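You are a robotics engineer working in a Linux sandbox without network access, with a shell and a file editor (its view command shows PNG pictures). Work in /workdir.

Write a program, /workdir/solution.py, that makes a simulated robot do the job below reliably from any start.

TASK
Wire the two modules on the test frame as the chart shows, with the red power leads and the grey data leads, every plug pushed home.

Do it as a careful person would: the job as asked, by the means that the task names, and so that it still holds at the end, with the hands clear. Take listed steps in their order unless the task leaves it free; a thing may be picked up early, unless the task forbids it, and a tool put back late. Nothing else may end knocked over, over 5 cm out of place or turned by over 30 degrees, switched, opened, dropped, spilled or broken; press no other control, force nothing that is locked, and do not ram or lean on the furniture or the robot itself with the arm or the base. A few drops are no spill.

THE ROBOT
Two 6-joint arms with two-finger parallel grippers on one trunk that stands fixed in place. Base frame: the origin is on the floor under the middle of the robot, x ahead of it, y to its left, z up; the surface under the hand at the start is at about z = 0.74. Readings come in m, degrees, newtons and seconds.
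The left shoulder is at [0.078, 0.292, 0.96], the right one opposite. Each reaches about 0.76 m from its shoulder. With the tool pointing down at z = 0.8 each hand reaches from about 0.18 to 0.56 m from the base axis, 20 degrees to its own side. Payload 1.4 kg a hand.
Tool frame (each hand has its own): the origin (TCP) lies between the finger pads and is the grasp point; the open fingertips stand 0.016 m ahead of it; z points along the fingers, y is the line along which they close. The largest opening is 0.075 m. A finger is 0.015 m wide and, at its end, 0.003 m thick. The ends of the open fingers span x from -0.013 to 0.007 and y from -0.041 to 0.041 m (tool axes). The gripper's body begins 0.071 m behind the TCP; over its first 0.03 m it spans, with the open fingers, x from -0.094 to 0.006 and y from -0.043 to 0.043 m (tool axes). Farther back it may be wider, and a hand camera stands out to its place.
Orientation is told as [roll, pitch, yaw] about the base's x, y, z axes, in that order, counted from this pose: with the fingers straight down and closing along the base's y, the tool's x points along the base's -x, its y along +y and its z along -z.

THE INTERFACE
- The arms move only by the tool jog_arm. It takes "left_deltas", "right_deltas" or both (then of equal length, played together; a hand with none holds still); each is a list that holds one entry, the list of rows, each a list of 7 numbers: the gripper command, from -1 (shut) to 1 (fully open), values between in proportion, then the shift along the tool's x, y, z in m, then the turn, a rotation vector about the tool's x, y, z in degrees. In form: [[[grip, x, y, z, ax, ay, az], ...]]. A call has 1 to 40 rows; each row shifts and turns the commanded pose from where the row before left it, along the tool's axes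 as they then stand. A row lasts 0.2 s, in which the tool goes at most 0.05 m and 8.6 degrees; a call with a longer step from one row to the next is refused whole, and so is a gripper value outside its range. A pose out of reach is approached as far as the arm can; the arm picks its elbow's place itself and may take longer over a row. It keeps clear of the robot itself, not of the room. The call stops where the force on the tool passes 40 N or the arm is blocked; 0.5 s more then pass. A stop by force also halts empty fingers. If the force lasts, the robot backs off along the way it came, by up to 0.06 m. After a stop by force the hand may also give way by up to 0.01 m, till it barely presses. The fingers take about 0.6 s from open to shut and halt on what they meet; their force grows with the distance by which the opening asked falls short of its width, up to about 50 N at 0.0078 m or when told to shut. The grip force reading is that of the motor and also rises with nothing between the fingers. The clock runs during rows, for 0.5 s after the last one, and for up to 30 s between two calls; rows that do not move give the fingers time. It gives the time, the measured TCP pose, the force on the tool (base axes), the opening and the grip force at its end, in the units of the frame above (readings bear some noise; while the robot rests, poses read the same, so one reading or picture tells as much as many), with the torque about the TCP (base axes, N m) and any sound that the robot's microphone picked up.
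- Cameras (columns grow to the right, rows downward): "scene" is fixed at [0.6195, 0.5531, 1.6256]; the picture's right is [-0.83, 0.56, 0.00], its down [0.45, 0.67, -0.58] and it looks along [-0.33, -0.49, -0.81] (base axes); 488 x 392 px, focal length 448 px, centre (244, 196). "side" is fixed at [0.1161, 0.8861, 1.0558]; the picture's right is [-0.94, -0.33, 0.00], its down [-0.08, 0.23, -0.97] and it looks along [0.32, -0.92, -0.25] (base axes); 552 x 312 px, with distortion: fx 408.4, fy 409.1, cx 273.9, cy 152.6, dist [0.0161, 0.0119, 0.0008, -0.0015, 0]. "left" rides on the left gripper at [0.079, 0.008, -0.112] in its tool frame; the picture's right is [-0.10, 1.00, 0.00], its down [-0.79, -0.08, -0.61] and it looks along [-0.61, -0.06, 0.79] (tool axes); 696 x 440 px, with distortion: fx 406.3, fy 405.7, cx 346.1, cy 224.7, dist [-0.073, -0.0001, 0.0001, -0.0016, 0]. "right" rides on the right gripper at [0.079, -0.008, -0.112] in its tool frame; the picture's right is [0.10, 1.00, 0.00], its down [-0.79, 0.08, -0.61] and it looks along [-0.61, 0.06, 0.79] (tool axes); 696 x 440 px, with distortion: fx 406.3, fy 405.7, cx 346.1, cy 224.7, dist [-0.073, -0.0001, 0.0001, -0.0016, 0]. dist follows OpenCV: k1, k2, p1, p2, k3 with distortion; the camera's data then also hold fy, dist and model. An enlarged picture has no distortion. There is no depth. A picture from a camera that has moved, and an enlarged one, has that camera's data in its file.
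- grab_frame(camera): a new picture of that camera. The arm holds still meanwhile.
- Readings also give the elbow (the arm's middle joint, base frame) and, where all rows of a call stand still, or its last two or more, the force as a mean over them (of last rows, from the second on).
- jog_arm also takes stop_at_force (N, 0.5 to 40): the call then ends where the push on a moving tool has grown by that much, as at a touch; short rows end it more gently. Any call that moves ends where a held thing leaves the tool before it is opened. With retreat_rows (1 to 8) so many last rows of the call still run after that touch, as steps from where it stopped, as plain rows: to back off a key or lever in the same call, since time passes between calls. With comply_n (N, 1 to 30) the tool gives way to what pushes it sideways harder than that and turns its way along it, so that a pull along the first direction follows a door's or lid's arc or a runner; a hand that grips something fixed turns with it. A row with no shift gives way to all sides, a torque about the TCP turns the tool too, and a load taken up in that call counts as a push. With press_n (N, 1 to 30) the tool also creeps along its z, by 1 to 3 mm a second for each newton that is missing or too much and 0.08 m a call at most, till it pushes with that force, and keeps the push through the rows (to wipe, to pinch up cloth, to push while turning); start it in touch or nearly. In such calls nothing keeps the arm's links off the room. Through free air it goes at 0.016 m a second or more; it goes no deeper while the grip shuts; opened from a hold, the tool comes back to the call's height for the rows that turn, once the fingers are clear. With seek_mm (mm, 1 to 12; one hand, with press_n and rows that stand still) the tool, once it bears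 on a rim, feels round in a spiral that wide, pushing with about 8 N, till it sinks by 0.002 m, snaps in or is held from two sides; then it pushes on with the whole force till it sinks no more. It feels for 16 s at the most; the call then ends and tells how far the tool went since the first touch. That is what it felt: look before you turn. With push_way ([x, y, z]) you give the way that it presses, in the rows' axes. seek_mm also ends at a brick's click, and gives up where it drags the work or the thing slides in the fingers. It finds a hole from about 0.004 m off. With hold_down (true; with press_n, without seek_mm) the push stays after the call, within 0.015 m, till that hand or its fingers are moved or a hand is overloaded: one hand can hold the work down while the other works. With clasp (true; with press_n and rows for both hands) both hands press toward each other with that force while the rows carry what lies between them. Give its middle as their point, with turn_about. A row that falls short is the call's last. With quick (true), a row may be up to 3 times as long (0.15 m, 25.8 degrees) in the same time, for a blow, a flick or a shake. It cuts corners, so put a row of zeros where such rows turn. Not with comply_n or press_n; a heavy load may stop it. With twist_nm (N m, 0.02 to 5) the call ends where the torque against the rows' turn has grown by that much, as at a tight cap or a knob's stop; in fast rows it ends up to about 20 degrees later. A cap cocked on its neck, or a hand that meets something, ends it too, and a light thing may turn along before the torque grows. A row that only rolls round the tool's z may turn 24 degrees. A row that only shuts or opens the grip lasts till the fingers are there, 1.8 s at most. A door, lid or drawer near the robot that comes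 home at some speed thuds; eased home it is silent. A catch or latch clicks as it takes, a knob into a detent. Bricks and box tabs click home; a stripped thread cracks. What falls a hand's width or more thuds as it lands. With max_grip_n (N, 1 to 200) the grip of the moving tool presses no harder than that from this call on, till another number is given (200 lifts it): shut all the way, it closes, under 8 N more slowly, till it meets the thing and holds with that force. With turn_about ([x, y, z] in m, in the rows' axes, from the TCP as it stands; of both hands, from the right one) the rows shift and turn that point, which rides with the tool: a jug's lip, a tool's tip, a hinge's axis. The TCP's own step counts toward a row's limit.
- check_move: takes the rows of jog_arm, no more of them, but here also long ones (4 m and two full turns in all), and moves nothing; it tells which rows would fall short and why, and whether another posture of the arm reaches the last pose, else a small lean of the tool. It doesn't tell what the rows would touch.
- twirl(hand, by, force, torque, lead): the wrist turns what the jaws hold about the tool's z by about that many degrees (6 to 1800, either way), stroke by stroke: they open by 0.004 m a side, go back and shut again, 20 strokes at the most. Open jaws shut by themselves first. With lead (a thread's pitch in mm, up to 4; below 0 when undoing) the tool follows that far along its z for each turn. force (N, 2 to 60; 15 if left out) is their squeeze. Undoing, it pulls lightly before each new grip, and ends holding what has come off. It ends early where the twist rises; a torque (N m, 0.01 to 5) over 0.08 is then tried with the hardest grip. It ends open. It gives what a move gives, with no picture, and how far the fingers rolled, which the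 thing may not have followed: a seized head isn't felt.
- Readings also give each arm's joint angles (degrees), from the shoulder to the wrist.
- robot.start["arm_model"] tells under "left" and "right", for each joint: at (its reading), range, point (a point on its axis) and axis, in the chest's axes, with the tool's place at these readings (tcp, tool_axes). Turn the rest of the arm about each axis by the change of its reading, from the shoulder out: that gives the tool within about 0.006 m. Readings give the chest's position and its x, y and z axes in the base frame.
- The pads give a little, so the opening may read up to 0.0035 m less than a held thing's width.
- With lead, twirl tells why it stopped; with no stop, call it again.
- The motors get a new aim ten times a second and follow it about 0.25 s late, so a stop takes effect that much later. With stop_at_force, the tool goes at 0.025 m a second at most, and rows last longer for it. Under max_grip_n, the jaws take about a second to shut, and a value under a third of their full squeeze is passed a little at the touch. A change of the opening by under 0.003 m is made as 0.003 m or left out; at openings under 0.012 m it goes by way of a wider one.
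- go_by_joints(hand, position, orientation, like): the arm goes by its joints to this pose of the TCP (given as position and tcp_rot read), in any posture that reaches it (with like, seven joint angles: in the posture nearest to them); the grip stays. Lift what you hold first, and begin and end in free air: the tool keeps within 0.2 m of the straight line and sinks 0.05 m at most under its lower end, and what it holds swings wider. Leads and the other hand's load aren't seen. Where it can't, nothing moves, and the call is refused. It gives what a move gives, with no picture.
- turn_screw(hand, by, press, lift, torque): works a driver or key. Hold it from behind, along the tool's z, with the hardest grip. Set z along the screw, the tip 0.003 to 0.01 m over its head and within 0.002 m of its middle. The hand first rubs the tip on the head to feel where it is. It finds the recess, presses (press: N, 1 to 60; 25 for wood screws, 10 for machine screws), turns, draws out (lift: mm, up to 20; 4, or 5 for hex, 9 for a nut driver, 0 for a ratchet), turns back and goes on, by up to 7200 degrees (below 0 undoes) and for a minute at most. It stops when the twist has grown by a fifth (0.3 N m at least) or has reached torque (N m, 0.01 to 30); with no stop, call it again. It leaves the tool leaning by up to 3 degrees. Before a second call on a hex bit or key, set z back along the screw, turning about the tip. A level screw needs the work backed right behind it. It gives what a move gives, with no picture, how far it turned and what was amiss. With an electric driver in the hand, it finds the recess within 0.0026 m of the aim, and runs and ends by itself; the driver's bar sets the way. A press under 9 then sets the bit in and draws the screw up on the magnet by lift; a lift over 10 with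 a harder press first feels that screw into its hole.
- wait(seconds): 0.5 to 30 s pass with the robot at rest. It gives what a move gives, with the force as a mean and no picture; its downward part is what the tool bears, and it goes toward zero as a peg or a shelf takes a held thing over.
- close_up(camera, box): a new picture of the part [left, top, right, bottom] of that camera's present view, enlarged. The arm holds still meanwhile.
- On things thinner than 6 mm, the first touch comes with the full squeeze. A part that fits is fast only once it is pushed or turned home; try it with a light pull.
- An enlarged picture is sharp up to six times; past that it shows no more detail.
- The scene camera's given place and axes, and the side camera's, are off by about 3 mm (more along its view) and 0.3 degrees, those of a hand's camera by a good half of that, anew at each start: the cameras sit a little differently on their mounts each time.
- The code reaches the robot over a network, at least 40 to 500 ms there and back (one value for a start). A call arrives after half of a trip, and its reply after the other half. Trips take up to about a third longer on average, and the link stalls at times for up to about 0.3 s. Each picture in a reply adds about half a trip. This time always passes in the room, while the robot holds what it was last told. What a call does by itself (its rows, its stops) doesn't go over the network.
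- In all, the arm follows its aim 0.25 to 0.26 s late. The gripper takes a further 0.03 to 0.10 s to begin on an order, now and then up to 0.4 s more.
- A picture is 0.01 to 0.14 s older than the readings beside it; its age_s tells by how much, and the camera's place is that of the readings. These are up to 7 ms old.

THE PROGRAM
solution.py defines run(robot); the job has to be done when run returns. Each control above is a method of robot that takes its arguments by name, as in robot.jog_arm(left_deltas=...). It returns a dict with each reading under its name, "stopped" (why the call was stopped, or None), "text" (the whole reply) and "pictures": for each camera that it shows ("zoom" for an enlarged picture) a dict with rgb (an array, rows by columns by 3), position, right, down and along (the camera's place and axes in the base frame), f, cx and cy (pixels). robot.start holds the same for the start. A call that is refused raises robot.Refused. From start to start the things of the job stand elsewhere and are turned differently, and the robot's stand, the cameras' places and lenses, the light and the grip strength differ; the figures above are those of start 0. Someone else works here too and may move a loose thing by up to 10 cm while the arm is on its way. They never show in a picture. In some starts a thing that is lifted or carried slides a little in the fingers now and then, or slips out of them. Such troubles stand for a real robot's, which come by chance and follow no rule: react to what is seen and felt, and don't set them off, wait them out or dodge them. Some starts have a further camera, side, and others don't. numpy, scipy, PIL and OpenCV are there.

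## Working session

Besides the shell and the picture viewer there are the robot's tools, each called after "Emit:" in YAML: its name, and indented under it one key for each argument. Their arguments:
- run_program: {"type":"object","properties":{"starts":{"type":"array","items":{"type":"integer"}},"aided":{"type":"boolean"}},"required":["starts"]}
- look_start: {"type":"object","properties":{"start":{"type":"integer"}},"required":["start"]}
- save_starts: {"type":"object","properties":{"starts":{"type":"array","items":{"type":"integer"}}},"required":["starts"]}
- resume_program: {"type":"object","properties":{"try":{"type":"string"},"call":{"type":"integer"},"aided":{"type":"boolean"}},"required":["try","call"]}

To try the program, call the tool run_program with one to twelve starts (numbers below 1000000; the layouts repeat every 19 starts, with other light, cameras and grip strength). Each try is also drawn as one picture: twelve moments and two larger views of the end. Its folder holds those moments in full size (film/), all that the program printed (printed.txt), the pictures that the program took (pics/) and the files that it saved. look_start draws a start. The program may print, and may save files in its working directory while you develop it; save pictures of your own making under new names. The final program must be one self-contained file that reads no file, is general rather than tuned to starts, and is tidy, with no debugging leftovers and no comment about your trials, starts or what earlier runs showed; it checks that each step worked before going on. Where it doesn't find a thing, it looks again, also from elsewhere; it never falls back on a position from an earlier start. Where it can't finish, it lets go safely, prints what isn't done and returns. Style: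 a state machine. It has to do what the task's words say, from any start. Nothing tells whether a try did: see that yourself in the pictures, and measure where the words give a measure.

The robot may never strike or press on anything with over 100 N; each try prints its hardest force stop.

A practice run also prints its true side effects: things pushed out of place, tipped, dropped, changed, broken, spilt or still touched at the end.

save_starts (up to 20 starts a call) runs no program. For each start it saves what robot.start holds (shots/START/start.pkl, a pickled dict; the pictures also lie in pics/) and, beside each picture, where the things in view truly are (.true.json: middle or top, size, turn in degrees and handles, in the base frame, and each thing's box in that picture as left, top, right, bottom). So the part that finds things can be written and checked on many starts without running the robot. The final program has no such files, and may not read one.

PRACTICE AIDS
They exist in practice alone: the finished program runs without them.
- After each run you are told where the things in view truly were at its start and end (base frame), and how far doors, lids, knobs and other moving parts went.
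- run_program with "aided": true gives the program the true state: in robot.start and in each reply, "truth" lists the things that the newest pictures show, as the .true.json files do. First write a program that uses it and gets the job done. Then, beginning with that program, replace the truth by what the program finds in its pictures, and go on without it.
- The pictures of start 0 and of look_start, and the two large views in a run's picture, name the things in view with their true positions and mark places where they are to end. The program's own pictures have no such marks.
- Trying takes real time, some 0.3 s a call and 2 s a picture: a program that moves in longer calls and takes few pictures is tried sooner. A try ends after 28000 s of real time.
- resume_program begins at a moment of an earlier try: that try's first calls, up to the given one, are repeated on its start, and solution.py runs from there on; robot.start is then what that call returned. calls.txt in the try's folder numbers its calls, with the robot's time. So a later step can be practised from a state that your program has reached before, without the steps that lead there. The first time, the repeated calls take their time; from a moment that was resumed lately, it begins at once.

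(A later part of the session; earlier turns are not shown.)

```bash
cd /workdir; cat src/60_sight.py src/70_plugs.py src/80_find.py
```

```text
# ---------------------------------------------------------------- finding the test frame

def find_frame(view):
    """The test frame's rough pose, from the colours of its boxes; None if they aren't there."""
    step = 2 * MM
    colours, shown, places = view.from_above((0.15, -0.4), (0.7, 0.45), TABLE_Z + 37 * MM, step)
    red, green, blue = np.moveaxis(colours / (colours.sum(2, keepdims=True) + 30), 2, 0)
    marks = {"blue": blue - red, "green": 2 * (green - np.maximum(red, blue)),
             "sender": np.minimum(red, green) - blue - 0.1}
    x, y = np.meshgrid(np.arange(-80, 160, step / MM), np.arange(-200, 200, step / MM), indexing="ij")
    best_score, best = 0.04, None
    for yaw in np.arange(-24, 25, 2) * DEG:
        u, v = x * np.cos(yaw) + y * np.sin(yaw), y * np.cos(yaw) - x * np.sin(yaw)
        scores = 0
        for name, mark in marks.items():
            x0, x1, y0, y1, _ = BOXES[name]
            inside = ((u > x0) & (u < x1) & (v > y0) & (v < y1)).astype(np.float32)
            mark = (np.clip(mark, 0, 0.2) * shown).astype(np.float32)
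            scores = scores + cv2.matchTemplate(mark, inside - inside.mean(), cv2.TM_CCORR) / inside.sum() / 3
        if scores.max() > best_score:
            corner = places[np.unravel_index(scores.argmax(), scores.shape)]
            best_score = scores.max()
            best = pose(turn(Z * yaw), (corner[0] + 80 * MM, corner[1] + 200 * MM, TABLE_Z))
    return best


def levelled(frame):
    return pose(turn(Z * np.arctan2(frame[1, 0], frame[0, 0])), (*frame[:2, 3], TABLE_Z))


def fit_frame(view, frame, doubt):
    """Fits the frame's outline near its expected pose, searching as widely as the doubt asks for."""
    def outline(_):
        return FRAME_OUTLINE

    points = apply(frame, FRAME_OUTLINE[::9, :3])
    points = points[view.shows(points)]
    if len(points) < 3:
        return None
    tries = [frame @ from_step(sign * step) for step in np.linalg.cholesky(doubt).T for sign in (-1, 1)]
    moved = [view.project(apply(each @ inverse(frame), points)) - view.project(points) for each in tries]
    blur = np.sqrt((np.array(moved) ** 2).sum((0, 2)).mean() / 2)
    millimetre = view.focal[0] * MM / view.depth(points).mean()
    starts = [frame]
    if blur > 0.7 * millimetre:
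        middle, along = points.mean(0), view.pose[:3, 2]
        wide = blur > 6 * millimetre
        candidates = [pose(place=middle + along * depth) @ pose(turn(along * roll * DEG)) @ pose(place=-middle) @ frame
                      for roll in (np.arange(-7.5, 8, 1.5) if wide else (-1, 0, 1))
                      for depth in ((-0.015, 0, 0.015) if wide else (0,))]
        found = best_slide(view, outline, candidates, min(3 * blur + 4, 90), max(1.2, 0.8 * millimetre), 2)
        starts += [where for _, where in found]
    reaches = np.maximum(np.array([3.5, 2.5, 1.6, 1.2, 1.0]) * millimetre, (4, 3.5, 3, 2.5, 2.5))
    return max((Fit(view, outline, start, doubt, reaches, frame) for start in starts), key=lambda fit: fit.amount)


def fit_fingers(view, arm):
    """The fingers' true pose, from their outline in the arm's own picture."""
    def outline(_):
        return finger_outline(arm.opening)

    tool, scale = arm.camera @ inverse(arm.given_mount), view.focal[0] / 400
    candidates = [tool @ shift(-0.6 * depth, 0, 0.8 * depth) for depth in (-0.004, 0, 0.004)]
    start = pose(tool[:3, :3], best_slide(view, outline, candidates, 22 * scale, scale)[0][1][:3, 3])
    return Fit(view, outline, start, spread(0.15, 3), np.array([4, 2.5, 2, 1.5]) * scale, tool)

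# ---------------------------------------------------------------- plugs: their poses, and how to take them

HINGE_X = -2 * MM  # where along the hand's x a plug's hinge is put
FINGER_REST = np.array([5.5, 0, 8]) * MM  # where the fingers rest on a box's edge while a plug is turned


def cube(place, half):
    return np.array(place) + box_corners(-half, half, -half, half, -half, half)


def lying(place, heading, tilt=0.0, roll=0.0):
    """Pose of a plug whose nose has this heading and dips by the tilt."""
    return pose(turn(Z * heading) @ turn(Y * tilt) @ np.c_[Z, -Y, X] @ turn(Z * roll), place)


def attitude(plug):
    """Heading, tilt and roll of a plug's pose."""
    return np.arctan2(plug[1, 2], plug[0, 2]), -np.arcsin(plug[2, 2]), np.arctan2(-plug[2, 1], plug[2, 0])


def wrapped(angle):
    return (angle + np.pi) % (2 * np.pi) - np.pi


def lean_of(held):
    """The angle from a held plug's nose to the fingers; it is the hand's lean when the plug stands upright."""
    return np.arctan2(held[0, 2], held[2, 2])


def merit(fit):
    return fit.support * fit.amount ** 0.3


def fit_plug(view, shape, candidates, reach, covariance, expected=None, count=4):
    """The best fit of a plug that is within reach (mm) of one of the candidate poses; None if none shows."""
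    millimetre = view.focal[0] * MM / view.depth(candidates[0][:3, 3])
    blur = max(1.2, min(0.8, 0.06 * reach + 0.1) * millimetre)
    starts = [where for _, where in best_slide(view, shape.outline, candidates, reach * millimetre, blur, count)]
    reaches = np.maximum(np.array([2.2, 1.5, 1.0, 0.7, 0.5]) * millimetre, 2.5)
    fits = [Fit(view, shape.outline, start, covariance, reaches, expected) for start in starts]
    return max(fits, key=merit, default=None)


def fit_lying(view, shape, place, headings):
    """A plug that lies near this place, rolled and tilted in any way."""
    candidates = [lying(place, heading, tilt * DEG, roll * DEG)
                  for heading in headings for tilt in (0, 16) for roll in np.arange(0, 180, 22.5)]
    fit = fit_plug(view, shape, candidates, 12, spread(15, 8), count=6)
    if fit is None or not fit.amount:
        return None
    height = apply(fit.pose, shape.corners)[:, 2].min() - TABLE_Z
    sight = unit(fit.pose[:3, 3] - view.eye)
    rested = pose(place=sight * -(height + 0.4 * MM) / sight[2]) @ fit.pose
    return fit_plug(view, shape, [rested], 1.5, spread(8, 2), rested) if height < 6 * MM else fit


def fit_held(view, shape, tool, held, angles, reach):
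    """A plug between the fingers, turned by one of the angles from where it is thought to be held."""
    centred = pose(turn(Y * lean_of(held)), held[:3, 3] * (1, 0, 1))
    sight = unit(centred[:3, 3] - apply(inverse(tool), view.eye)) * (1, 0, 1)
    depths = (-0.6 * reach * MM, 0, 0.6 * reach * MM) if reach > 3 else (0,)
    candidates = [tool @ pose(place=sight * depth) @ centred @ pose(turn(Y * angle * DEG))
                  for angle in angles for depth in depths]
    covariance = np.diag(np.r_[1.5 * DEG, max(angles) * DEG, 1.5 * DEG, reach * MM, 1 * MM, reach * MM] ** 2)
    return fit_plug(view, shape, candidates, reach + 1, covariance, tool @ centred)


class Terrain:
    """What the hand has to keep clear of: blocks that stand on the table, each in axes of its own."""

    ROOM = [(-300, 900, -900, -482, 900), (225, 900, -330, 330, 30), (255, 900, -330, 330, 100),
            (300, 900, -330, 330, 270), (-200, 900, 470, 900, 45)]

    def __init__(self, frame, seated=(), loose=()):
        self.blocks = [(frame, block) for block in (*BOXES.values(), PLATE, PANELS, *self.ROOM)]
        for kind, (x, y, z) in map(SOCKETS.get, seated):
            self.blocks.append((frame, (x - 6.5, x + 6.5, y - BODY[kind][1], y + BODY[kind][1], z + 24)))
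            self.blocks.append((frame, (x - 4, x + 4, y - 4, y + 4, z + 38)))
        for place, heading in loose:
            self.blocks.append((pose(turn(Z * heading), (*place[:2], TABLE_Z)), (-14, 20, -10, 10, 13)))

    def clearance(self, points):
        least = (points[:, 2].min() - TABLE_Z) / MM + 2
        for where, (x0, x1, y0, y1, top) in self.blocks:
            x, y, z = apply(inverse(where), points).T / MM
            least = min(least, np.maximum.reduce([x0 - x, x - x1, y0 - y, y - y1, z - top]).min())
        return least * MM

    def room_for(self, tool, opening):
        return self.clearance(apply(tool, hand_points(round(opening, 3))))

    def raised(self, tool, opening, clearance):
        """The tool's pose, raised till the hand has this clearance (by 0.1 m at most)."""
        for height in np.arange(0, 0.1, 0.005):
            if self.room_for(shift(0, 0, height) @ tool, opening) >= clearance:
                break
        return shift(0, 0, height) @ tool


class Grasp:
    """A way to take a lying plug: across which faces, and with how much of a lean toward its nose."""

    PLAY = 12 * MM

    def __init__(self, plug, kind, quarter, lean, depth):
        self.shape = SHAPES[kind, quarter % 2 == 1]
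        self.quarter, self.lean, self.depth = quarter, lean, depth
        self.opening = self.shape.width + self.PLAY
        self.plug = plug @ pose(turn(Z * quarter * np.pi / 2))
        heading, tilt, self.roll = attitude(self.plug)
        self.followed = np.clip(self.roll, -28 * DEG, 28 * DEG)
        axes = turn(Y * (90 - lean) * DEG)
        lowest = (np.array([(5, 0, 16), (-6, 0, 16), (-16.8, 0, 5)]) * MM @ axes[:, 0]).min()
        x = HINGE_X - (axes @ self.shape.hinge)[0]
        self.held = pose(axes, (x, 0, (lowest + depth * MM - x * axes[0, 0]) / axes[2, 0]))
        self.tool = lying(plug[:3, 3], heading, tilt, self.followed) @ inverse(self.held)


def plan_grasp(arm, terrain, plug, kind):
    """The best grasp that is clear and within reach, or None."""
    best, best_score = None, -np.inf
    for quarter in range(4):
        roll = abs(attitude(plug @ pose(turn(Z * quarter * np.pi / 2)))[2]) / DEG
        if roll > 60:
            continue
        for lean, depth in itertools.product(range(50, -16, -5), (4.5, 3, 1.5, 0)):
            score = min(lean, 30) + 0.1 * lean + 6 * depth - 1.5 * roll - 15 * (quarter % 2)
            grasp = Grasp(plug, kind, quarter, lean, depth)
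            heel = apply(grasp.tool, [(-0.093, side * 0.055, -0.053) for side in (-1, 1)])
            if (score > best_score and heel[:, 2].min() > TABLE_Z + 8 * MM
                    and terrain.room_for(grasp.tool, grasp.opening) > 2 * MM and arm.aim(grasp.tool)[2] > 3 * DEG):
                best, best_score = grasp, score
    return best


def plan_pivot(arm, terrain, frame, shape, held, wanted):
    """How to turn a held plug toward the wanted lean against the back of a box; None if there is no room.

    The nose meets the wall first; then the fingers come to rest on the wall's top edge and rock upright
    on it. Gives the hand's poses before they touch, those after, and the plug's pose in the hand at the end.
    """
    hinge = apply(held, shape.hinge) * (1, 0, 1)
    corners = np.array([(shape.nose[0], 0, 20), (shape.body[0], 0, 12)]) * MM - shape.hinge

    def out(tilt):
        return (corners @ turn(Y * tilt)[0]).max()

    def lean_on_wall(pitch):
        tilts = np.arange(-10, 60) * DEG
        return pitch + np.interp((FINGER_REST - hinge) @ turn(-Y * pitch)[0], list(map(out, tilts)), tilts)

    def hand(place, pitch, point):
        return frame @ pose(tool_axes(0, -pitch / DEG, 0), place) @ shift(*-point)

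    def paths(edge, pitches):
        rest = np.array([FINGER_REST[0], 0, 42.5 * MM - edge[2]])
        first = lean_of(held) - pitches[0]
        last = lean_on_wall(pitches[0]) - pitches[0]
        tilts = np.linspace(first, last, 2 + int(abs(first - last) / (8 * DEG)))[:-1]
        heights = np.interp(tilts, [0, 40 * DEG], [12 * MM, 13 * MM + max(first - 42 * DEG, 0) * 30 * MM])
        free = [hand(edge * (1, 1, 0) + (out(tilt) + 3 * MM * (tilt == first), 0, height + corners[0] @ turn(Y * tilt)[2]),
                     pitches[0], hinge) for tilt, height in zip(tilts, heights)]
        return free, [hand(edge, pitch, rest) for pitch in pitches]

    here = apply(inverse(frame), arm.tool[:3, 3])
    edges = [np.array([x1, y, top]) * MM for _, x1, y0, y1, top in (BOXES["supply"], BOXES["sender"])
             for y in np.arange(y0 + 18, y1 - 16, 6)]
    least = next((pitch for pitch in np.arange(-12, 30) * DEG if lean_on_wall(pitch) >= wanted), 30 * DEG)
    for end in least + np.arange(0, 22, 3) * DEG:
        start = max(end, min(lean_of(held) - 42 * DEG, 45 * DEG))
        pitches = np.linspace(start, end, 2 + int((start - end) / (9 * DEG)))
        for edge in sorted(edges, key=lambda edge: abs(edge[1] - here[1])):
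            free, resting = paths(edge, pitches)
            if all(terrain.room_for(pose(place=6 * MM * frame[:3, 0]) @ tool, shape.width) > 1 * MM
                   and arm.aim(tool)[2] > 2 * DEG for tool in (resting[0], resting[-1])):
                swing = pose(turn(Y * (lean_on_wall(end) + 6 * DEG - lean_of(held))))
                return free, resting, shift(hinge[0] - 3 * MM, 0, 3 * MM) @ swing @ shift(*-hinge) @ held
    return None


def viewpoint(arm, terrain, place, yaw):
    """A pose of the open hand from which its camera sees this place well, or None."""
    for turned, pitch in itertools.product((yaw, yaw / 2, 0), (0, -15, 15, 25, -30)):
        tool = pose(tool_axes(0, pitch, turned / DEG), place) @ shift(0.014, 0, -0.065)
        tool = terrain.raised(tool, 0.075, 12 * MM)
        eye = apply(tool, arm.mount[:3, 3])
        if (not hidden_by_box(eye, cube(place, 20), PLATFORM[0], PLATFORM[-1]).any()
                and terrain.room_for(tool, 0.075) > 10 * MM and arm.aim(tool)[2] > 3 * DEG):
            return tool
    return None


def seat(frame, socket, yaw):
    """Pose of a plug that is home in the socket, for a hand of this yaw (degrees)."""
    return frame @ pose(tool_axes(0, 0, yaw), (np.array(SOCKETS[socket][1]) + (0, 0, 12)) * MM)


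def likeliest_hole(rims):
    """Where to set the nose down, in the seat's axes, after it has met the rim at these places."""
    spots = np.stack(np.meshgrid(np.arange(-5, 5.1, 0.25), np.arange(-2.5, 2.6, 0.25)), -1) * MM
    chance = np.exp(-0.5 * ((spots / (1.5 * MM, 0.6 * MM)) ** 2).sum(-1))
    for rim in rims:
        chance *= np.where(np.abs(spots - rim[:2]).max(-1) < 1.1 * MM, 0.05, 1)
    return spots.reshape(-1, 2)[cv2.GaussianBlur(chance, (0, 0), 2.5).argmax()]


def upright_grip(lean):
    """Pose in the hand of a plug that is held for pushing in."""
    axes = turn(Y * lean)
    return pose(axes, np.array([-1, 0, 16]) * MM - axes[:, 2] * 4 * MM)


def least_lean(arm, where):
    """The least lean at which the arm reaches a seat and the space over it."""
    for lean in np.arange(6, 60, 2) * DEG:
        if all(arm.aim(shift(0, 0, up) @ where @ inverse(upright_grip(lean)))[2] > 6 * DEG for up in (0, 0.035)):
            return lean
    return np.pi / 2


# ---------------------------------------------------------------- finding loose plugs

def unlike_a_pair(one, other):
    """How far (mm) two plugs, each a place and a heading, are from lying side by side like those of one lead."""
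    turned = wrapped(one[1] - other[1])
    along, across, _ = turn(-Z * (other[1] + turned / 2)) @ (one[0] - other[0]) / MM
    return np.linalg.norm([along, abs(across) - 42, 0.3 * turned / DEG])


def mate_of(plug, others):
    """Which of three plugs is this one's mate, if both leads lie as they were put down."""
    return int(np.argmin([unlike_a_pair(plug, others[k]) + unlike_a_pair(others[k - 1], others[k - 2])
                          for k in range(3)]))


def pick_plug(plugs, frame, spare_lead):
    """Which plug to take: the mate of the one that is home, or else the one nearest to the frame's middle."""
    if len(plugs) == 3:
        def misfit(pair):
            moved = min(sum(np.linalg.norm(now[0] - then[0]) for now, then in zip(pair, order))
                        for order in (spare_lead, spare_lead[::-1]))
            return unlike_a_pair(*pair) + min(0.5 * moved / MM, 15)
        return int(np.argmin([misfit((plugs[k - 1], plugs[k - 2])) for k in range(3)]))
    return int(np.argmin([abs(apply(inverse(frame), place)[1]) for place, _ in plugs]))
```

```bash
cd /workdir; cat src/90_job.py; cat w/dev.py w/spy.py w/b w/build.sh w/x1.py
```

```text
# ---------------------------------------------------------------- the job

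# The chart's leads in the order of work, each with a free socket in which a plug can wait for the other hand.
WIRING = [("green OUT", "blue IN", "X"), ("C", "green 5 V", "B"), ("blue 5 V", "A", "B"), ("Y", "green IN", "X")]
OWN_HAND = {"power": "left", "data": "right"}
PIVOT_GRIP = 1
NOSE_TIP = shift(0, 0, 20 * MM)
CALIBRATION_POSES = [((0, 0, 0), (-0.05, 0.04, 0.22)), ((0, 20, 0), (-0.04, 0.1, 0.12)),
                     ((0, -45, 0), (-0.02, 0.08, 0.12)), ((0, -45, 0), (0, -0.06, 0.12)),
                     ((0, 10, -40), (-0.02, 0.1, 0.16)), ((0, 0, 30), (-0.02, -0.05, 0.15))]


class Setback(Exception):
    """A step didn't work."""


class Job:
    """The state machine. Each state is a method that gives the next one."""

    def __init__(self, robot):
        self.rig = Rig(robot)
        self.frame = self.arm = self.shape = self.held = None
        self.leads = list(WIRING)
        self.seated, self.used, self.loose, self.spare_lead = [], [], [], []
        self.setbacks = 0

    def run(self):
        state = self.calibrate
        while state:
            try:
                state = state()
            except Setback as setback:
                print("Setback:", setback)
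                state = self.recover

    # ---- helpers

    @property
    def kind(self):
        return SOCKETS[self.leads[0][0]][0]

    @property
    def terrain(self):
        return Terrain(self.frame, self.seated, self.loose)

    def check(self, stopped):
        if stopped:
            raise Setback(stopped)

    def travel(self, goal, clearance, stride=0.03):
        """Takes the hand to a pose, passing over everything by the clearance."""
        arm, terrain = self.arm, self.terrain
        points = hand_points(round(arm.opening, 3))[::3]
        if self.held is not None:
            points = np.vstack([points, apply(self.held, self.shape.corners)])
        start = arm.tool
        lowest = max(start[2, 3], goal[2, 3])
        for level in lowest + np.arange(0, max(TABLE_Z + 0.26 - lowest, 0.001), 0.012):
            ends = [shift(0, 0, level - end[2, 3]) @ end for end in (start, goal)]
            if all(terrain.clearance(apply(between(*ends, part), points) - Z * clearance) > 2 * MM
                   for part in np.linspace(0, 1, 11)):
                break
        self.check(self.rig.sweep(arm, *ends, goal, stride=stride))

    def park(self, arm):
        self.arm = arm
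        place = (0.22, self.frame[1, 3] * 0.5 + 0.33 * SIDE[arm.hand], 1.02)
        self.travel(pose(tool_axes(0, 0, 0), place), 0.12, 0.04)

    def take_over(self, arm):
        """Makes this the working arm, with the other one out of its way."""
        if self.arm is not arm:
            self.park(self.arm)
            self.arm = arm

    def sight_frame(self):
        """Refits the arm's errors with a look at the test frame; tells whether it was seen well."""
        view = self.rig.look(self.arm)
        fit = fit_frame(view, self.frame, self.arm.doubt(self.frame))
        seen = fit is not None and fit.support > 0.4 and fit.amount > 20
        if seen:
            self.arm.learn(view, fit, self.frame)
        return seen

    def look_at_held(self):
        return self.rig.look(self.arm, cube(apply(self.arm.tool @ self.held, Z * 2 * MM), 27))

    def sight_held(self, *tools):
        """Refits the held plug's pose from here and from these poses, whose backgrounds blend away."""
        arm, views = self.arm, [self.look_at_held()]
        for tool in tools:
            self.check(self.rig.move(arm, tool))
            views.append(self.look_at_held())
        view = views[-1]
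        view.rgb = (np.max if self.kind == "data" else np.min)([each.rgb for each in views], axis=0)
        fit = fit_held(view, self.shape, arm.tool, self.held, range(-15, 16, 5), 4)
        if fit.support < 0.8:
            fit = max(fit, fit_held(view, self.shape, arm.tool, self.held, range(-40, 61, 5), 9), key=merit)
        if fit.support < 0.6:
            raise Setback("the plug in the hand can't be made out")
        self.held = inverse(arm.tool) @ fit.pose

    def sight_miss(self):
        """The step from where the nose's tip is at home to where it is."""
        view, plug = self.look_at_held(), self.arm.tool @ self.held
        for hull in self.shape.hulls:
            view.block(apply(plug, hull), 8)
        fit = fit_frame(view, self.frame, self.arm.doubt(self.frame))
        frame = fit.pose if fit is not None and fit.support > 0.4 else self.frame
        return step_between(seat(frame, self.socket, self.yaw) @ NOSE_TIP, plug @ NOSE_TIP)

    def best_seat(self, arm, socket, edgewise):
        """The least lean at which the arm reaches the socket, and the hand's yaw for it."""
        yaws = (-90 * SIDE[arm.hand], 90 * SIDE[arm.hand]) if edgewise else (0,)
        return min(((least_lean(arm, seat(self.frame, socket, yaw)), yaw) for yaw in yaws), key=lambda way: way[0])

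    def loosen(self, force):
        self.rig.jog(self.arm, [STILL] * 5, max_grip_n=force)

    # ---- states

    def calibrate(self):
        """Finds the test frame, and learns how each arm's readings differ from the truth."""
        rig = self.rig
        self.frame = find_frame(View(rig.robot.start["pictures"]["scene"]))
        for arm in rig.arms.values():
            self.park(arm)
        view = View(rig.picture("scene"))
        rough = find_frame(view)
        view = View(rig.picture("scene", view.box_round(apply(rough, box_corners(-70, 140, -180, 180, 0, 40)))))
        doubt = np.diag(np.r_[0.3 * DEG, 0.3 * DEG, 2 * DEG, 8 * MM, 8 * MM, 2 * MM] ** 2)
        self.frame = levelled(fit_frame(view, rough, doubt).pose)
        for arm in rig.arms.values():
            self.take_over(arm)
            view = rig.look(arm, apply(arm.tool, box_corners(-20, 10, -62, 62, -20, 20)), blocking=False)
            arm.mount = inverse(fit_fingers(view, arm).pose) @ arm.camera
            arm.grip, side = -1.0, SIDE[arm.hand]
            for (roll, pitch, yaw), (x, y, z) in CALIBRATION_POSES:
                self.travel(self.frame @ pose(tool_axes(roll, pitch, yaw * side), (x, y * side, z)), 0.02, 0.04)
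                self.sight_frame()
        return self.choose

    def choose(self):
        """Decides what to do next for the lead in work."""
        if not self.leads:
            return self.finish
        self.missing = [socket for socket in self.leads[0][:2] if socket not in self.used]
        if not self.missing:
            self.leads, self.used = self.leads[1:], []
            return self.choose
        return self.unplug if len(self.used) == 2 else self.survey

    def survey(self):
        """Finds the loose plugs of the lead's kind, and picks the one to take."""
        self.take_over(self.rig.arms[OWN_HAND[self.kind]])
        count = 2 * sum(SOCKETS[lead[0]][0] == self.kind for lead in self.leads) - len(self.used)
        plugs = self.find_plugs(count)
        if len(plugs) < count:
            raise Setback(f"found only {len(plugs)} of {count} loose {self.kind} plugs")
        self.place, self.heading = plugs.pop(pick_plug(plugs, self.frame, self.spare_lead))
        self.loose = plugs
        if count == 4:
            self.spare_lead = [plug for k, plug in enumerate(plugs) if k != mate_of((self.place, self.heading), plugs)]
        return self.inspect

    def inspect(self):
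        """Takes a close look at the plug and plans the grasp."""
        arm, terrain, shape = self.arm, self.terrain, SHAPES[self.kind, False]
        tool = viewpoint(arm, terrain, self.place, np.clip(wrapped(self.heading - np.pi), -60 * DEG, 60 * DEG))
        if tool is None:
            raise Setback("no view of the plug")
        arm.grip = 1.0
        self.travel(tool, 0.05)
        view = self.rig.look(arm, cube(self.place, 30))
        fit = fit_lying(view, shape, self.place, self.heading + np.arange(-24, 25, 12) * DEG)
        if fit is None or fit.support < 0.6:
            raise Setback("the plug isn't where it was seen")
        self.plug = fit.pose
        self.grasp = plan_grasp(arm, terrain, self.plug, self.kind)
        if self.grasp is None:
            raise Setback("no clear grasp of the plug")
        return self.take

    def take(self):
        """Looks again from just above, closes the fingers on the plug and lifts it."""
        rig, arm, grasp = self.rig, self.arm, self.grasp
        arm.grip = float(grasp.opening / 0.0375 - 1)
        self.travel(shift(0, 0, 0.022) @ grasp.tool, 0.005, 0.02)
        view = rig.look(arm, cube(self.plug[:3, 3], 26))
        tries = [self.plug @ pose(turn(X * angle * DEG)) for angle in (-4, 0, 4)]
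        level = pose(self.plug[:3, :3].T)
        covariance = adjoint(level) @ np.diag(np.r_[3 * DEG, 3 * DEG, 5 * DEG, 5 * MM, 5 * MM, 0.5 * MM] ** 2) @ adjoint(level).T
        fit = fit_plug(view, SHAPES[self.kind, False], tries, 6, covariance, self.plug)
        if fit is None or fit.support < 0.55:
            raise Setback("the plug isn't where it was seen")
        grasp = plan_grasp(arm, self.terrain, fit.pose, self.kind)
        if grasp is None or grasp.shape is not self.grasp.shape:
            grasp = Grasp(fit.pose, self.kind, self.grasp.quarter, self.grasp.lean, self.grasp.depth)
        self.grasp = grasp
        self.check(rig.move(arm, shift(0, 0, 0.016) @ grasp.tool, shift(0, 0, 0.003) @ grasp.tool, stride=0.006))
        rig.move(arm, grasp.tool, stride=0.003, stop_at_force=10)
        rig.set_opening(arm, 0, max_grip_n=200)
        self.shape, self.held = grasp.shape, inverse(arm.tool) @ grasp.plug
        self.check(rig.move(arm, shift(0, 0, 0.025) @ arm.tool))
        if abs(arm.opening + 1 * MM - self.shape.width) > 2.5 * MM:
            raise Setback("the plug isn't held by its faces")
        self.sight_held()
        return self.assign

    def assign(self):
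        """Picks the socket for the plug in the hand."""
        first, _, spare = self.leads[0]
        far_in = not self.used and abs(SOCKETS[first][1][1]) < 60
        for self.socket in ([] if far_in else self.missing) + [spare]:
            self.least_lean, self.yaw = self.best_seat(self.arm, self.socket, self.shape.edgewise)
            if self.least_lean <= 22 * DEG:
                break
        return self.pivot

    def pivot(self):
        """Turns the lightly held plug in the fingers, by its nose against the side of a box."""
        rig, arm = self.rig, self.arm
        plan = plan_pivot(arm, self.terrain, self.frame, self.shape, self.held, self.least_lean)
        if plan is None:
            raise Setback("no free wall to turn the plug against")
        free, resting, turned = plan
        self.travel(shift(0, 0, 0.04) @ free[0], 0.012, 0.02)
        self.sight_frame()
        self.check(rig.move(arm, shift(0, 0, 0.006) @ free[0], stride=0.006))
        self.loosen(PIVOT_GRIP)
        self.check(rig.move(arm, free[0], stride=0.003))
        arm.command = arm.reading
        for tool in free[1:] + [tool @ shift(3 * MM, 0, -0.5 * MM) for tool in resting + resting[-1:]]:
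            self.check(rig.move(arm, tool, stride=0.003, swing=2 * DEG))
        away = 0.003 * self.frame[:3, 0]
        self.check(rig.follow(arm, [arm.command, pose(place=away) @ arm.reading], 0.01, 5 * DEG))
        self.loosen(200)
        self.held = turned
        self.check(rig.move(arm, pose(place=away + 0.004 * Z) @ arm.tool, pose(place=away + 0.045 * Z) @ arm.tool))
        return self.present

    def present(self):
        """Brings the plug over its socket, and checks how it stands in the fingers."""
        tool = seat(self.frame, self.socket, self.yaw) @ inverse(self.held)
        back = unit(tool[:3, 0] * (1, 1, 0))
        hovers = [pose(place=(back * away + Z * up) * MM) @ tool for away, up in ((10, 40), (22, 20), (0, 26))]
        self.travel(hovers[0], 0.012, 0.02)
        self.sight_frame()
        self.sight_held(*hovers[1:])
        return self.pivot if lean_of(self.held) > max(self.least_lean + 12 * DEG, 36 * DEG) else self.insert

    def insert(self):
        """Sets the nose into the hole by sight and pushes the plug home."""
        rig, arm, rims = self.rig, self.arm, []
        home = seat(self.frame, self.socket, self.yaw) @ NOSE_TIP
        trim = np.zeros(6)
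        for _ in range(5):
            spot = np.r_[0, 0, 0, likeliest_hole(rims), 0]
            for _ in range(4):
                for height in (15, 10):
                    tip = shift(0, 0, height * MM) @ home @ from_step(spot + trim)
                    self.check(rig.move(arm, tip @ inverse(self.held @ NOSE_TIP), stride=0.003))
                miss = (self.sight_miss() - spot) * (1, 1, 1, 1, 1, 0)
                trim -= 0.5 * miss
                if np.abs(miss[3:]).max() < 0.8 * MM:
                    break
            rig.heard, down = "", (arm.tool[:3, :3].T @ -Z).tolist()
            rig.jog(arm, [STILL] * 8, press_n=30, push_way=down)
            rig.jog(arm, [STILL] * 4, press_n=3, push_way=down)
            rims.append(self.sight_miss()[3:])
            if "snap" in rig.heard:
                return self.release
            self.check(rig.move(arm, shift(0, 0, 0.006) @ arm.tool, stride=0.003))
            if abs(rims[-1][2] + 8 * MM) > 3 * MM:
                break
        self.setbacks += 1
        return self.present if self.setbacks < 5 else None

    def release(self):
        """Lets go of the seated plug and draws back from it."""
        rig, arm = self.rig, self.arm
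        self.seated.append(self.socket)
        self.used.append(self.socket)
        rig.set_opening(arm, self.shape.width + 16 * MM)
        self.held = None
        back = unit(arm.tool[:3, 0] * (1, 1, 0))
        self.check(rig.move(arm, pose(place=0.01 * (back + Z)) @ arm.tool, pose(place=0.035 * (back + Z)) @ arm.tool))
        print(f"A {self.kind} plug is home in {self.socket}.")
        return self.choose

    def unplug(self):
        """Takes the waiting plug from the free socket, with the hand that best reaches its own socket."""
        rig, spare, self.socket, self.yaw = self.rig, self.leads[0][2], self.missing[0], 0
        leans = {hand: max(self.best_seat(arm, socket, False)[0] for socket in (spare, self.socket))
                 for hand, arm in rig.arms.items()}
        arm = rig.arms[min(leans, key=leans.get)]
        self.take_over(arm)
        self.least_lean, self.shape = leans[arm.hand], SHAPES[self.kind, False]
        held, where = upright_grip(max(self.least_lean + 3 * DEG, 20 * DEG)), seat(self.frame, spare, 0)
        tool = where @ inverse(held)
        arm.grip = float((self.shape.width + 16 * MM) / 0.0375 - 1)
        self.travel(shift(-0.03, 0, 0.012) @ tool, 0.06)
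        self.sight_frame()
        self.check(rig.move(arm, shift(0, 0, 0.002) @ tool, stride=0.006))
        self.check(rig.move(arm, tool))
        rig.set_opening(arm, 0, max_grip_n=200)
        if abs(arm.opening + 1 * MM - self.shape.width) > 2.5 * MM:
            raise Setback("the plug isn't held by its faces")
        self.held, rig.heard = inverse(arm.tool) @ where, ""
        rig.move(arm, shift(0, 0, 0.03) @ arm.tool, stride=0.003)
        if "pop" not in rig.heard:
            raise Setback("the plug doesn't come out")
        self.seated.remove(spare)
        self.used.remove(spare)
        return self.present

    def recover(self):
        return None

    def finish(self):
        self.park(self.arm)
        print("All leads are plugged in.")


def run(robot):
    Job(robot).run()

# ---- development wrappers
import time as _t, sys as _sys
_LOG=open('log.txt','w');_J=[None]
def log(*a): print('[%d]'%_J[0].rig.robot.n,*a,file=_LOG,flush=True)
def _wrap(name,after):
    f=globals()[name]
    def g(*a,**k):
        t=_t.process_time();r=f(*a,**k);after(r,_t.process_time()-t,*a,**k);return r
    globals()[name]=g
def _a_frame(f,t,v,F,d):
    if f is None: log('  frame none');dots(v,name='frame');return
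    log('  frame',_N[0],sv(step_between(F,f.pose)),'%.2f %d'%(f.support,f.amount));dots(v,f,name='frame',text='%.2f'%f.support)
def _a_plug(f,t,v,shape,C,*a,**k):
    if f is None: log('  plug none');dots(v,name='plug');return
    log('  plug',_N[0],f.pose[:3,3]*1e3,np.array(attitude(f.pose))/DEG,'%.2f %d %.1fs'%(f.support,f.amount,t));dots(v,f,name='plug',text='%.2f'%f.support)
def _a_held(f,t,v,shape,tool,*a):
    if f is not None: H=inverse(tool)@f.pose;log('  held lean %.1f'%(lean_of(H)/DEG),H[:3,3]*1e3,'open %.1f'%(_J[0].arm.opening*1e3))
def _a_grasp(g,t,*a): log('  grasp',g and (g.quarter,g.lean,g.depth,round(g.roll/DEG)),'%.1fs'%t)
_wrap('fit_frame',_a_frame);_wrap('fit_plug',_a_plug);_wrap('fit_held',_a_held);_wrap('plan_grasp',_a_grasp)
def _method(cls,name,before=None,after=None):
    f=getattr(cls,name)
    def g(s,*a,**k):
        if before: before(s,*a,**k)
        r=f(s,*a,**k)
        if after: after(s,r,*a,**k)
        return r
    g.__name__=name;setattr(cls,name,g)
STATES='choose survey inspect take assign pivot present insert release unplug recover finish'.split()
def _enter(name):
    def f(s):
        log(name,s.arm and s.arm.hand,getattr(s,'socket',''))
        if name in('choose','pivot','present','insert','inspect','survey'):
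            d={k:v for k,v in s.__dict__.items() if k not in('rig','calibrate')};_pk.dump((name,_plain(d),_plain(s.rig.arms),_N[0]),open('state%d.pkl'%s.rig.robot.n,'wb'))
    return f
def _plain(o):
    if isinstance(o,Arm): return('Arm',o.hand,o.__dict__)
    if isinstance(o,Shape): return('Shape',o.kind,o.edgewise)
    if isinstance(o,Grasp): return None
    if isinstance(o,dict): return{k:_plain(v) for k,v in o.items()}
    return o
for _n in STATES: _method(Job,_n,_enter(_n))
_method(Job,'sight_miss',after=lambda s,r:log('  miss',None if r is None else sv(r),s.arm.force))
def _a_jog(s,r,arm,steps,**k):
    if r or k.get('press_n',0)>9 or np.abs(arm.force).max()>12: log('  jog',{a:b for a,b in k.items() if a!='push_way'},arm.force,'%.1f'%(arm.opening*1e3),s.heard,(r or '')[:110])
_method(Rig,'jog',after=_a_jog)
def _b_release(s): pass
def _snapshot(s,r=None):
    v=View(s.rig.robot.start['pictures']['scene']);v=View(s.rig.picture('scene',v.box_round(apply(s.frame,box_corners(-120,220,-330,330,0,100)))));dots(v,name='scene')
def truth_plugs(s,count):
    arm=s.arm;found={}
    for p in((.22,.30,1.0),(.34,.30,1.0),(.22,.15,1.0)):
        arm.grip=-1.;s.travel(pose(tool_axes(0,8,0),(p[0],s.frame[1,3]*.5+p[1]*SIDE[arm.hand],p[2])),.1,.04)
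        rep=s.rig.robot.grab_frame(camera=arm.hand);dots(View(rep['pictures'][arm.hand]),name='over')
        for t in rep['truth']:
            if t['name']==s.kind+' plug':
                c=np.array(t['centre']);h=(t['yaw']-90)*DEG
                if all(np.linalg.norm(c-seat(s.frame,k,0)[:3,3])>.015 for k in s.seated):
                    if all(np.linalg.norm(c-o[0])>.012 for o in found.values()): found[tuple(c)]=(c,h);log('  truth',c*1e3,t['yaw'],t['tilt'])
        if len(found)>=count: break
    _snapshot(s)
    return list(found.values())
if not hasattr(Job,'find_plugs'): Job.find_plugs=truth_plugs
RESUME=None
def run(robot):
    if RESUME is None: j=_J[0]=Job(Spy(robot));j.run()
    else:
        name,d,arms,n=_pk.load(open('/workdir/runs/%s/state%d.pkl'%RESUME,'rb'));j=_J[0]=Job.__new__(Job);r=j.rig=Rig.__new__(Rig);r.robot=Spy(robot);r.robot.n=RESUME[1];r.heard='';r.arms={}
        r.robot.start=_pk.load(open('/workdir/shots/0/start.pkl','rb'))
        for h in HANDS: a=r.arms[h]=Arm.__new__(Arm);a.__dict__=arms[h][2]
        for k,v in d.items(): setattr(j,k,r.arms[v[1]] if isinstance(v,tuple) and v[:1]==('Arm',) else SHAPES[v[1:]] if isinstance(v,tuple) and v[:1]==('Shape',) else v)
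        j.calibrate=getattr(j,name);j.run()
    _snapshot(j)

import pickle as _pk
np.set_printoptions(precision=1,suppress=True,linewidth=200)
class Spy:
    def __init__(s,robot):
        s.r=robot;s.start=robot.start;s.Refused=robot.Refused;s.f=open('spy.pkl','wb');_pk.dump(s.start,s.f);s.n=0
    def __getattr__(s,name):
        def call(**k):
            s.n+=1
            try: rep=getattr(s.r,name)(**k)
            except s.Refused as e:
                _pk.dump((name,k,str(e)),s.f);s.f.flush();raise
            _pk.dump((name,k,rep),s.f);s.f.flush();return rep
        return call
_N=[0]
def dots(v,*fs,name=None,gain=None,text=''):
    gain=gain or min(3,150/max(20,np.percentile(v.rgb,70)))
    im=np.clip(v.rgb[:,:,::-1]*gain*(1-.25*v.blocked[...,None]),0,255).astype(np.uint8).copy()
    for f in fs:
      if f is not None and f.amount:
        for p,a in zip(v.project(apply(f.pose,f.points[:,:3])),f.agrees): cv2.circle(im,tuple(map(int,np.clip((p-.5)*8,-9e4,9e4))),9,(0,255,0) if a else (0,0,255),-1,cv2.LINE_AA,3)
    cv2.putText(im,f'{_N[0]} {name} {text}',(5,430),0,.6,(0,255,255),2)
    if name: cv2.imwrite(f'v{_N[0]:03d}_{name}.jpg',im);_N[0]+=1
    return im
def sv(step): return step*np.r_[[1/DEG]*3,[1e3]*3]
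#!/bin/bash
# b [run call] : builds the development version, resumed from a saved state if given
cd /workdir; w/build.sh w/spy.py w/dev.py $EXTRA
if [ -n "$1" ]; then echo "RESUME=('$1',$2)" >> solution.py; fi
#!/bin/bash
# build.sh [experiment.py] : concatenates the sources (plus an experiment) into solution.py
cd /workdir; cat src/[0-9]*.py > w/lib.py; cat w/lib.py $@ > solution.py; python3 -m pyflakes solution.py 2>/dev/null; python3 -c "import ast;ast.parse(open('/workdir/solution.py').read())"

def _obs(s,r,arm,*tools,**k):
    if k.get('stride')==.003 and 'swing' in k:
        j=_J[0];c=apply(inverse(j.frame)@arm.tool,np.array([5.5,0,10])*MM)*1e3;w=apply(inverse(j.frame)@tools[-1],np.array([5.5,0,10])*MM)*1e3
        v=View(s.robot.start['pictures']['side']);rep=s.robot.close_up(camera='side',box=v.box_round(cube(arm.tool[:3,3],20)));dots(View(rep['pictures']['zoom']),name='side')
        t=[t for t in rep['truth'] if t['name']==j.kind+' plug' and np.linalg.norm(np.array(t['centre'])-arm.tool[:3,3])<.03]
        log('  at',c,'want',w,arm.force,'pitch %.1f'%(np.arcsin(-arm.tool[0,2])/DEG),[(round(x['tilt']+np.arcsin(arm.tool[0,2])/DEG),(lambda l:apply(inverse(arm.tool),x['centre'])[::2]*1e3+turn(Y*l)[::2]@(6.5,0,-11))(x['tilt']*DEG+np.arcsin(arm.tool[0,2]))) for x in t])
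        if 0: dots(s.look(arm,cube(apply(arm.tool,Z*.015),26)),name='hand')
_method(Rig,'move',after=_obs)
Job.insert=lambda s:None
_p=Job.present
Job.present=lambda s:(_p(s),None)[1]
```

```bash
cd /workdir; ls runs | tail -30; ls runs/035_start0 | grep -v '^v[0-9]' | head -60; ls w/src_old; grep -v '^\[[0-9]*\]   frame' runs/035_start0/log.txt | cut -c1-170 | head -150
```

```text
009_start0
010_start0
011_start0
012_start0
013_start0
014_start0
015_start0
016_start0
017_start0
018_start0
019_start0
020_start0
021_start0
022_start0
023_start0
024_start0
025_start0
026_start0
027_start0
028_start0
029_start0
030_start0
031_start0
032_start0
033_start0
034_start0
035_start0
036_start0
037_start0
038_start0
calls.txt
film
film.png
log.txt
pics
printed.txt
solution.py
spy.pkl
state111.pkl
state118.pkl
state158.pkl
state165.pkl
state172.pkl
state193.pkl
state196.pkl
state205.pkl
state225.pkl
state232.pkl
state239.pkl
state246.pkl
state260.pkl
state267.pkl
state294.pkl
state301.pkl
state312.pkl
state319.pkl
state330.pkl
state337.pkl
state348.pkl
state355.pkl
state366.pkl
state373.pkl
state384.pkl
state391.pkl
state402.pkl
state409.pkl
state420.pkl
state427.pkl
state438.pkl
state445.pkl
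state453.pkl
state456.pkl
state62.pkl
state69.pkl
state77.pkl
state80.pkl
state89.pkl
10_base.py
20_shapes.py
30_view.py
40_arm.py
50_rig.py
60_sight.py
[62] present right green OUT
[69]   plug 1 [470.7 -92.7 815.2] [174.2  80.5  -5.6] 0.96 79 0.2s
[69]   held lean 28.6 [-7.5 -0.1 18.3] open 25.0
[69] insert right green OUT
[72]   miss [ -0.1   0.1  -0.2   0.1  -0.3 -10.5] [-2.2 -1.1  0.6]
[73]   jog {'press_n': 30} [-8.5 -3.8 27.8] 25.0 snap 
[75]   miss [ 0.4 -0.8 -0.4 -1.6  0.2  0.7] [-3.9 -1.2  3.9]
[75] release right green OUT
[77] choose right green OUT
[77] survey right green OUT
[79]   truth [ 385. -167.  746.] -106.0 90
[79]   truth [ 392. -199.  746.] -119.0 90
[79]   truth [ 332. -168.  746.] -53.0 90
[80] inspect right green OUT
[82]   plug 6 [ 330.8 -170.3  745.2] [-142.9    1.7   -0. ] 0.95 116 0.3s
[82]   plug 7 [ 330.7 -170.3  745.3] [-142.9    1.6   -0. ] 0.95 117 0.1s
[82]   grasp (0, -15, 3, 0) 0.0s
[82] take right green OUT
[84]   plug 8 [ 330.9 -170.9  745.7] [-142.9    1.7   -0.1] 0.88 104 0.2s
[84]   grasp (0, -15, 3, 0) 0.0s
[89]   plug 9 [ 330.4 -171.   770.2] [-142.7   -0.8    0.2] 0.97 87 0.2s
[89]   held lean 107.4 [ 9.  -0.  10.2] open 25.0
[89] assign right green OUT
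[89] pivot right X
[111] present right X
[118]   plug 12 [369.6 -31.5 814.8] [-178.3   84.3    1.7] 0.96 79 0.2s
[118]   held lean 24.7 [-6.7 -0.2 17.5] open 25.0
[118] insert right X
[121]   miss [ -0.2  -0.2   0.2  -1.4  -0.4 -10.3] [-0.2 -0.4  0.3]
[124]   miss [  0.1   0.1  -0.    0.9   0.2 -11.8] [-0.3 -1.4  0.2]
[127]   miss [  0.1   0.1  -0.1   0.9   0.2 -11.7] [-0.9  0.3  0.4]
[130]   miss [ -0.1  -0.1  -0.5   0.5   0.8 -11. ] [-0.1 -0.2  1.6]
[131]   jog {'press_n': 30} [-7.8 -4.1 29.4] 25.0  
[133]   miss [ 0.  -0.4 -0.8  0.4  0.7 -7.4] [-3.  -2.4  4.5]
[137]   miss [ -0.    0.2   0.1  -0.8   0.7 -11.9] [-0.3  0.3  1.8]
[138]   jog {'press_n': 30} [-6.3 -3.4 29.6] 25.0  
[140]   miss [ 0.2 -0.1 -0.3 -0.8  0.3 -6. ] [-3.7 -3.   4.5]
[144]   miss [  0.    0.2   0.4   1.3  -1.3 -10.9] [-3.2 -4.3  0.7]
[147]   miss [  0.2  -0.2  -0.4   1.2  -1.2 -11.1] [-0.6 -0.1 -0.9]
[150]   miss [ -0.2   0.2   0.2   3.5  -0.1 -10.4] [ 1.1  1.6 -0.4]
[153]   miss [ -0.   -0.1  -0.1   1.3   0.7 -11. ] [-0.2  0.7  2. ]
[154]   jog {'press_n': 30} [-7.3 -1.8 28.9] 25.0 snap 
[156]   miss [ 0.4 -0.8 -0.5 -0.9  0.   0.5] [-4.9 -3.3  5.9]
[156] release right X
[158] choose right X
[158] unplug right X
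[165] present left blue IN
[172]   plug 27 [471.8 168.4 814.9] [  40.3   88.8 -140. ] 0.81 63 0.3s
[172]   held lean 18.7 [-4.6  0.1 12.5] open 25.2
[172] insert left blue IN
[175]   miss [  0.   -0.1  -0.    0.7  -1.  -10.3] [ 0.2  0.7 -0.5]
[178]   miss [  0.1   0.1   0.4   0.6  -0.5 -12. ] [ 0.7 -0.3  0. ]
[179]   jog {'press_n': 30} [-4.5  0.8 28.6] 25.2  
[181]   miss [ 0.1 -0.2  0.5  0.6 -0.4 -7.4] [-4.5  0.5  6.1]
[185]   miss [ -0.1   0.2  -0.2  -0.    0.5 -11.9] [ 0.9 -1.2  1.3]
[188]   miss [  0.2  -0.1  -0.1  -1.5   0.  -11.4] [-2.6  0.4  1.2]
[189]   jog {'press_n': 30} [-7.5  2.7 28.3] 25.2 snap 
[191]   miss [ 0.1 -0.4  0.1 -1.  -0.1  0.6] [-3.7  0.9  6. ]
[191] release left blue IN
[193] choose left blue IN
[193] choose left blue IN
[193] survey left blue IN
[195]   truth [296. 388. 746.] -86.0 90
[195]   truth [299. 346. 746.] -86.0 90
[195]   truth [293. 249. 746.] -116.0 90
[195]   truth [274. 212. 746.] -116.0 90
[196] inspect left blue IN
[198]   plug 36 [272.8 209.8 747.8] [153.9  -2.8   0. ] 0.99 103 0.4s
[198]   plug 37 [272.8 209.8 747.7] [153.9  -2.8  -0. ] 0.99 102 0.1s
[198]   grasp (0, 5, 4.5, 0) 0.1s
[198] take left blue IN
[200]   plug 38 [272.4 209.9 747. ] [153.8  -4.3  -0.1] 1.00 105 0.2s
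[200]   grasp (0, 0, 4.5, 0) 0.1s
[205]   plug 39 [273.3 209.4 771.1] [153.9  -3.3   0.1] 0.98 82 0.2s
[205]   held lean 88.9 [ 9.3 -0.  11.4] open 19.2
[205] assign left blue IN
[205] pivot left B
[225] present left B
[232]   plug 42 [371.9 112.6 814.7] [-179.5   73.7    0.1] 0.66 50 0.3s
[232]   held lean 31.4 [-6.4  0.6 21.5] open 18.8
[232]   plug 43 [375.  112.4 812.2] [-176.6   75.3    3.8] 0.88 70 0.3s
[232]   held lean 29.8 [-8.8  0.4 24.9] open 18.8
[232] insert left B
[235]   miss [ -0.2   0.1  -0.    0.1   0.3 -10.5] [-1.   0.8  0.8]
[236]   jog {'press_n': 30} [-4.6  3.  25.5] 19.2  
[238]   miss [ -0.7  -5.3  -1.1 -23.    1.3  -2.6] [ 4.3 -0.5  3. ]
[239] present left B
[246]   plug 47 [359.  110.8 825. ] [-179.8   69.5   -1.5] 0.88 59 0.2s
[246]   held lean 50.4 [-1.5  0.2 14.2] open 19.2
[246] pivot left B
[260] present left B
[267]   plug 50 [370.9 112.2 816. ] [177.6  81.7  -2.9] 0.79 51 0.3s
[267]   held lean 32.1 [-7.9  0.4 17.2] open 18.8
[267]   plug 51 [371.5 112.2 815.6] [177.8  81.2  -2.7] 0.78 51 0.3s
[267]   held lean 32.6 [-8.3  0.4 17.9] open 18.8
[267] insert left B
[270]   miss [  0.2  -0.1  -0.    0.2   0.2 -12.1] [ 0.3 -0.3  0.7]
[271]   jog {'press_n': 30} [-13.6   2.9  31.3] 19.0  
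[273]   miss [-0.3 -0.9  0.3 -2.2  0.2 -5.1] [ 1.7 -1.4 -0.6]
[277]   miss [ -0.2   0.3  -0.3   0.6   0.2 -11.5] [-2.7  1.9 -0.1]
[278]   jog {'press_n': 30} [-13.5   3.9  33.5] 19.0  
[280]   miss [-0.6 -0.4 -0.4 -1.2  0.4 -6.1] [ 1.  -1.1  2.2]
[284]   miss [  0.3   0.1   0.3   1.9  -2.1 -11.3] [-0.5 -0.9  1.2]
[287]   miss [ -0.2  -0.3   0.3   0.1   1.1 -11.5] [ 0.4 -0.1  0.8]
[290]   miss [ -0.2   0.1   0.    1.4   0.3 -11.6] [0.4 0.3 1.3]
[291]   jog {'press_n': 30} [-12.9   2.9  32.2] 19.0  
[293]   miss [-0.5 -0.9 -0.1 -2.4  0.4 -4.6] [-0.4  0.6  1.6]
[294] present left B
[301]   plug 61 [369.8 111.3 819.5] [-176.1   82.6    3.7] 0.72 47 0.2s
[301]   held lean 39.6 [-7.7  0.2 16.2] open 19.0
[301]   plug 62 [375.4 111.6 816.4] [-174.3   78.4    5.4] 0.82 56 0.2s
[301]   held lean 43.7 [-10.8   0.4  21.7] open 19.0
[301] pivot left B
[312] present left B
[319]   plug 65 [363.8 112.1 819.5] [  35.5   87.8 -145.7] 0.91 60 0.2s
[319]   held lean 36.7 [-8.6  0.2 17.1] open 19.0
[319] pivot left B
[330] present left B
[337]   plug 68 [368.8 112.2 816.4] [-177.6   82.3    1.8] 0.80 54 0.3s
[337]   held lean 38.9 [-8.7  0.2 17.3] open 19.0
[337] pivot left B
[348] present left B
[355]   plug 71 [369.4 111.5 817.2] [173.7  83.8  -7. ] 0.76 54 0.3s
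[355]   held lean 38.5 [-9.3  0.6 18.1] open 19.0
[355]   plug 72 [369.4 111.5 817.2] [173.7  83.8  -7. ] 0.78 55 0.3s
[355]   held lean 38.5 [-9.3  0.6 18.1] open 19.0
[355] pivot left B
[366] present left B
[373]   plug 75 [368.4 111.1 818.2] [-177.7   85.1    3.3] 0.79 54 0.3s
[373]   held lean 38.2 [-9.5  0.2 18.6] open 19.0
[373]   plug 76 [368.4 111.1 818.2] [-177.7   85.1    3.3] 0.79 54 0.3s
[373]   held lean 38.2 [-9.5  0.2 18.5] open 19.0
[373] pivot left B
[384] present left B
[391]   plug 79 [369.7 112.7 817.2] [-177.    84.6    1.4] 0.85 58 0.3s
[391]   held lean 38.6 [-9.6  0.1 18.5] open 19.0
[391] pivot left B
[402] present left B
[409]   plug 82 [369.9 111.8 817.1] [-178.6   85.5    1.4] 0.84 57 0.3s
[409]   held lean 38.8 [-9.8  0.1 18.7] open 19.0
[409] pivot left B
[420] present left B
[427]   plug 85 [370.6 112.4 817.2] [162.7  86.8 -17.8] 0.85 60 0.3s
[427]   held lean 37.5 [-10.8   0.2  19.8] open 19.0
[427] pivot left B
[438] present left B
[445]   plug 88 [365.1 113.  819.3] [-38.8  88.5 140.6] 0.91 61 0.3s
[445]   held lean 34.4 [-8.5  0.4 16.3] open 19.0
[445] insert left B
[448]   miss [ -0.3   0.3   0.4   0.7  -0.4 -10.2] [-1.2  0.2  1.6]
```

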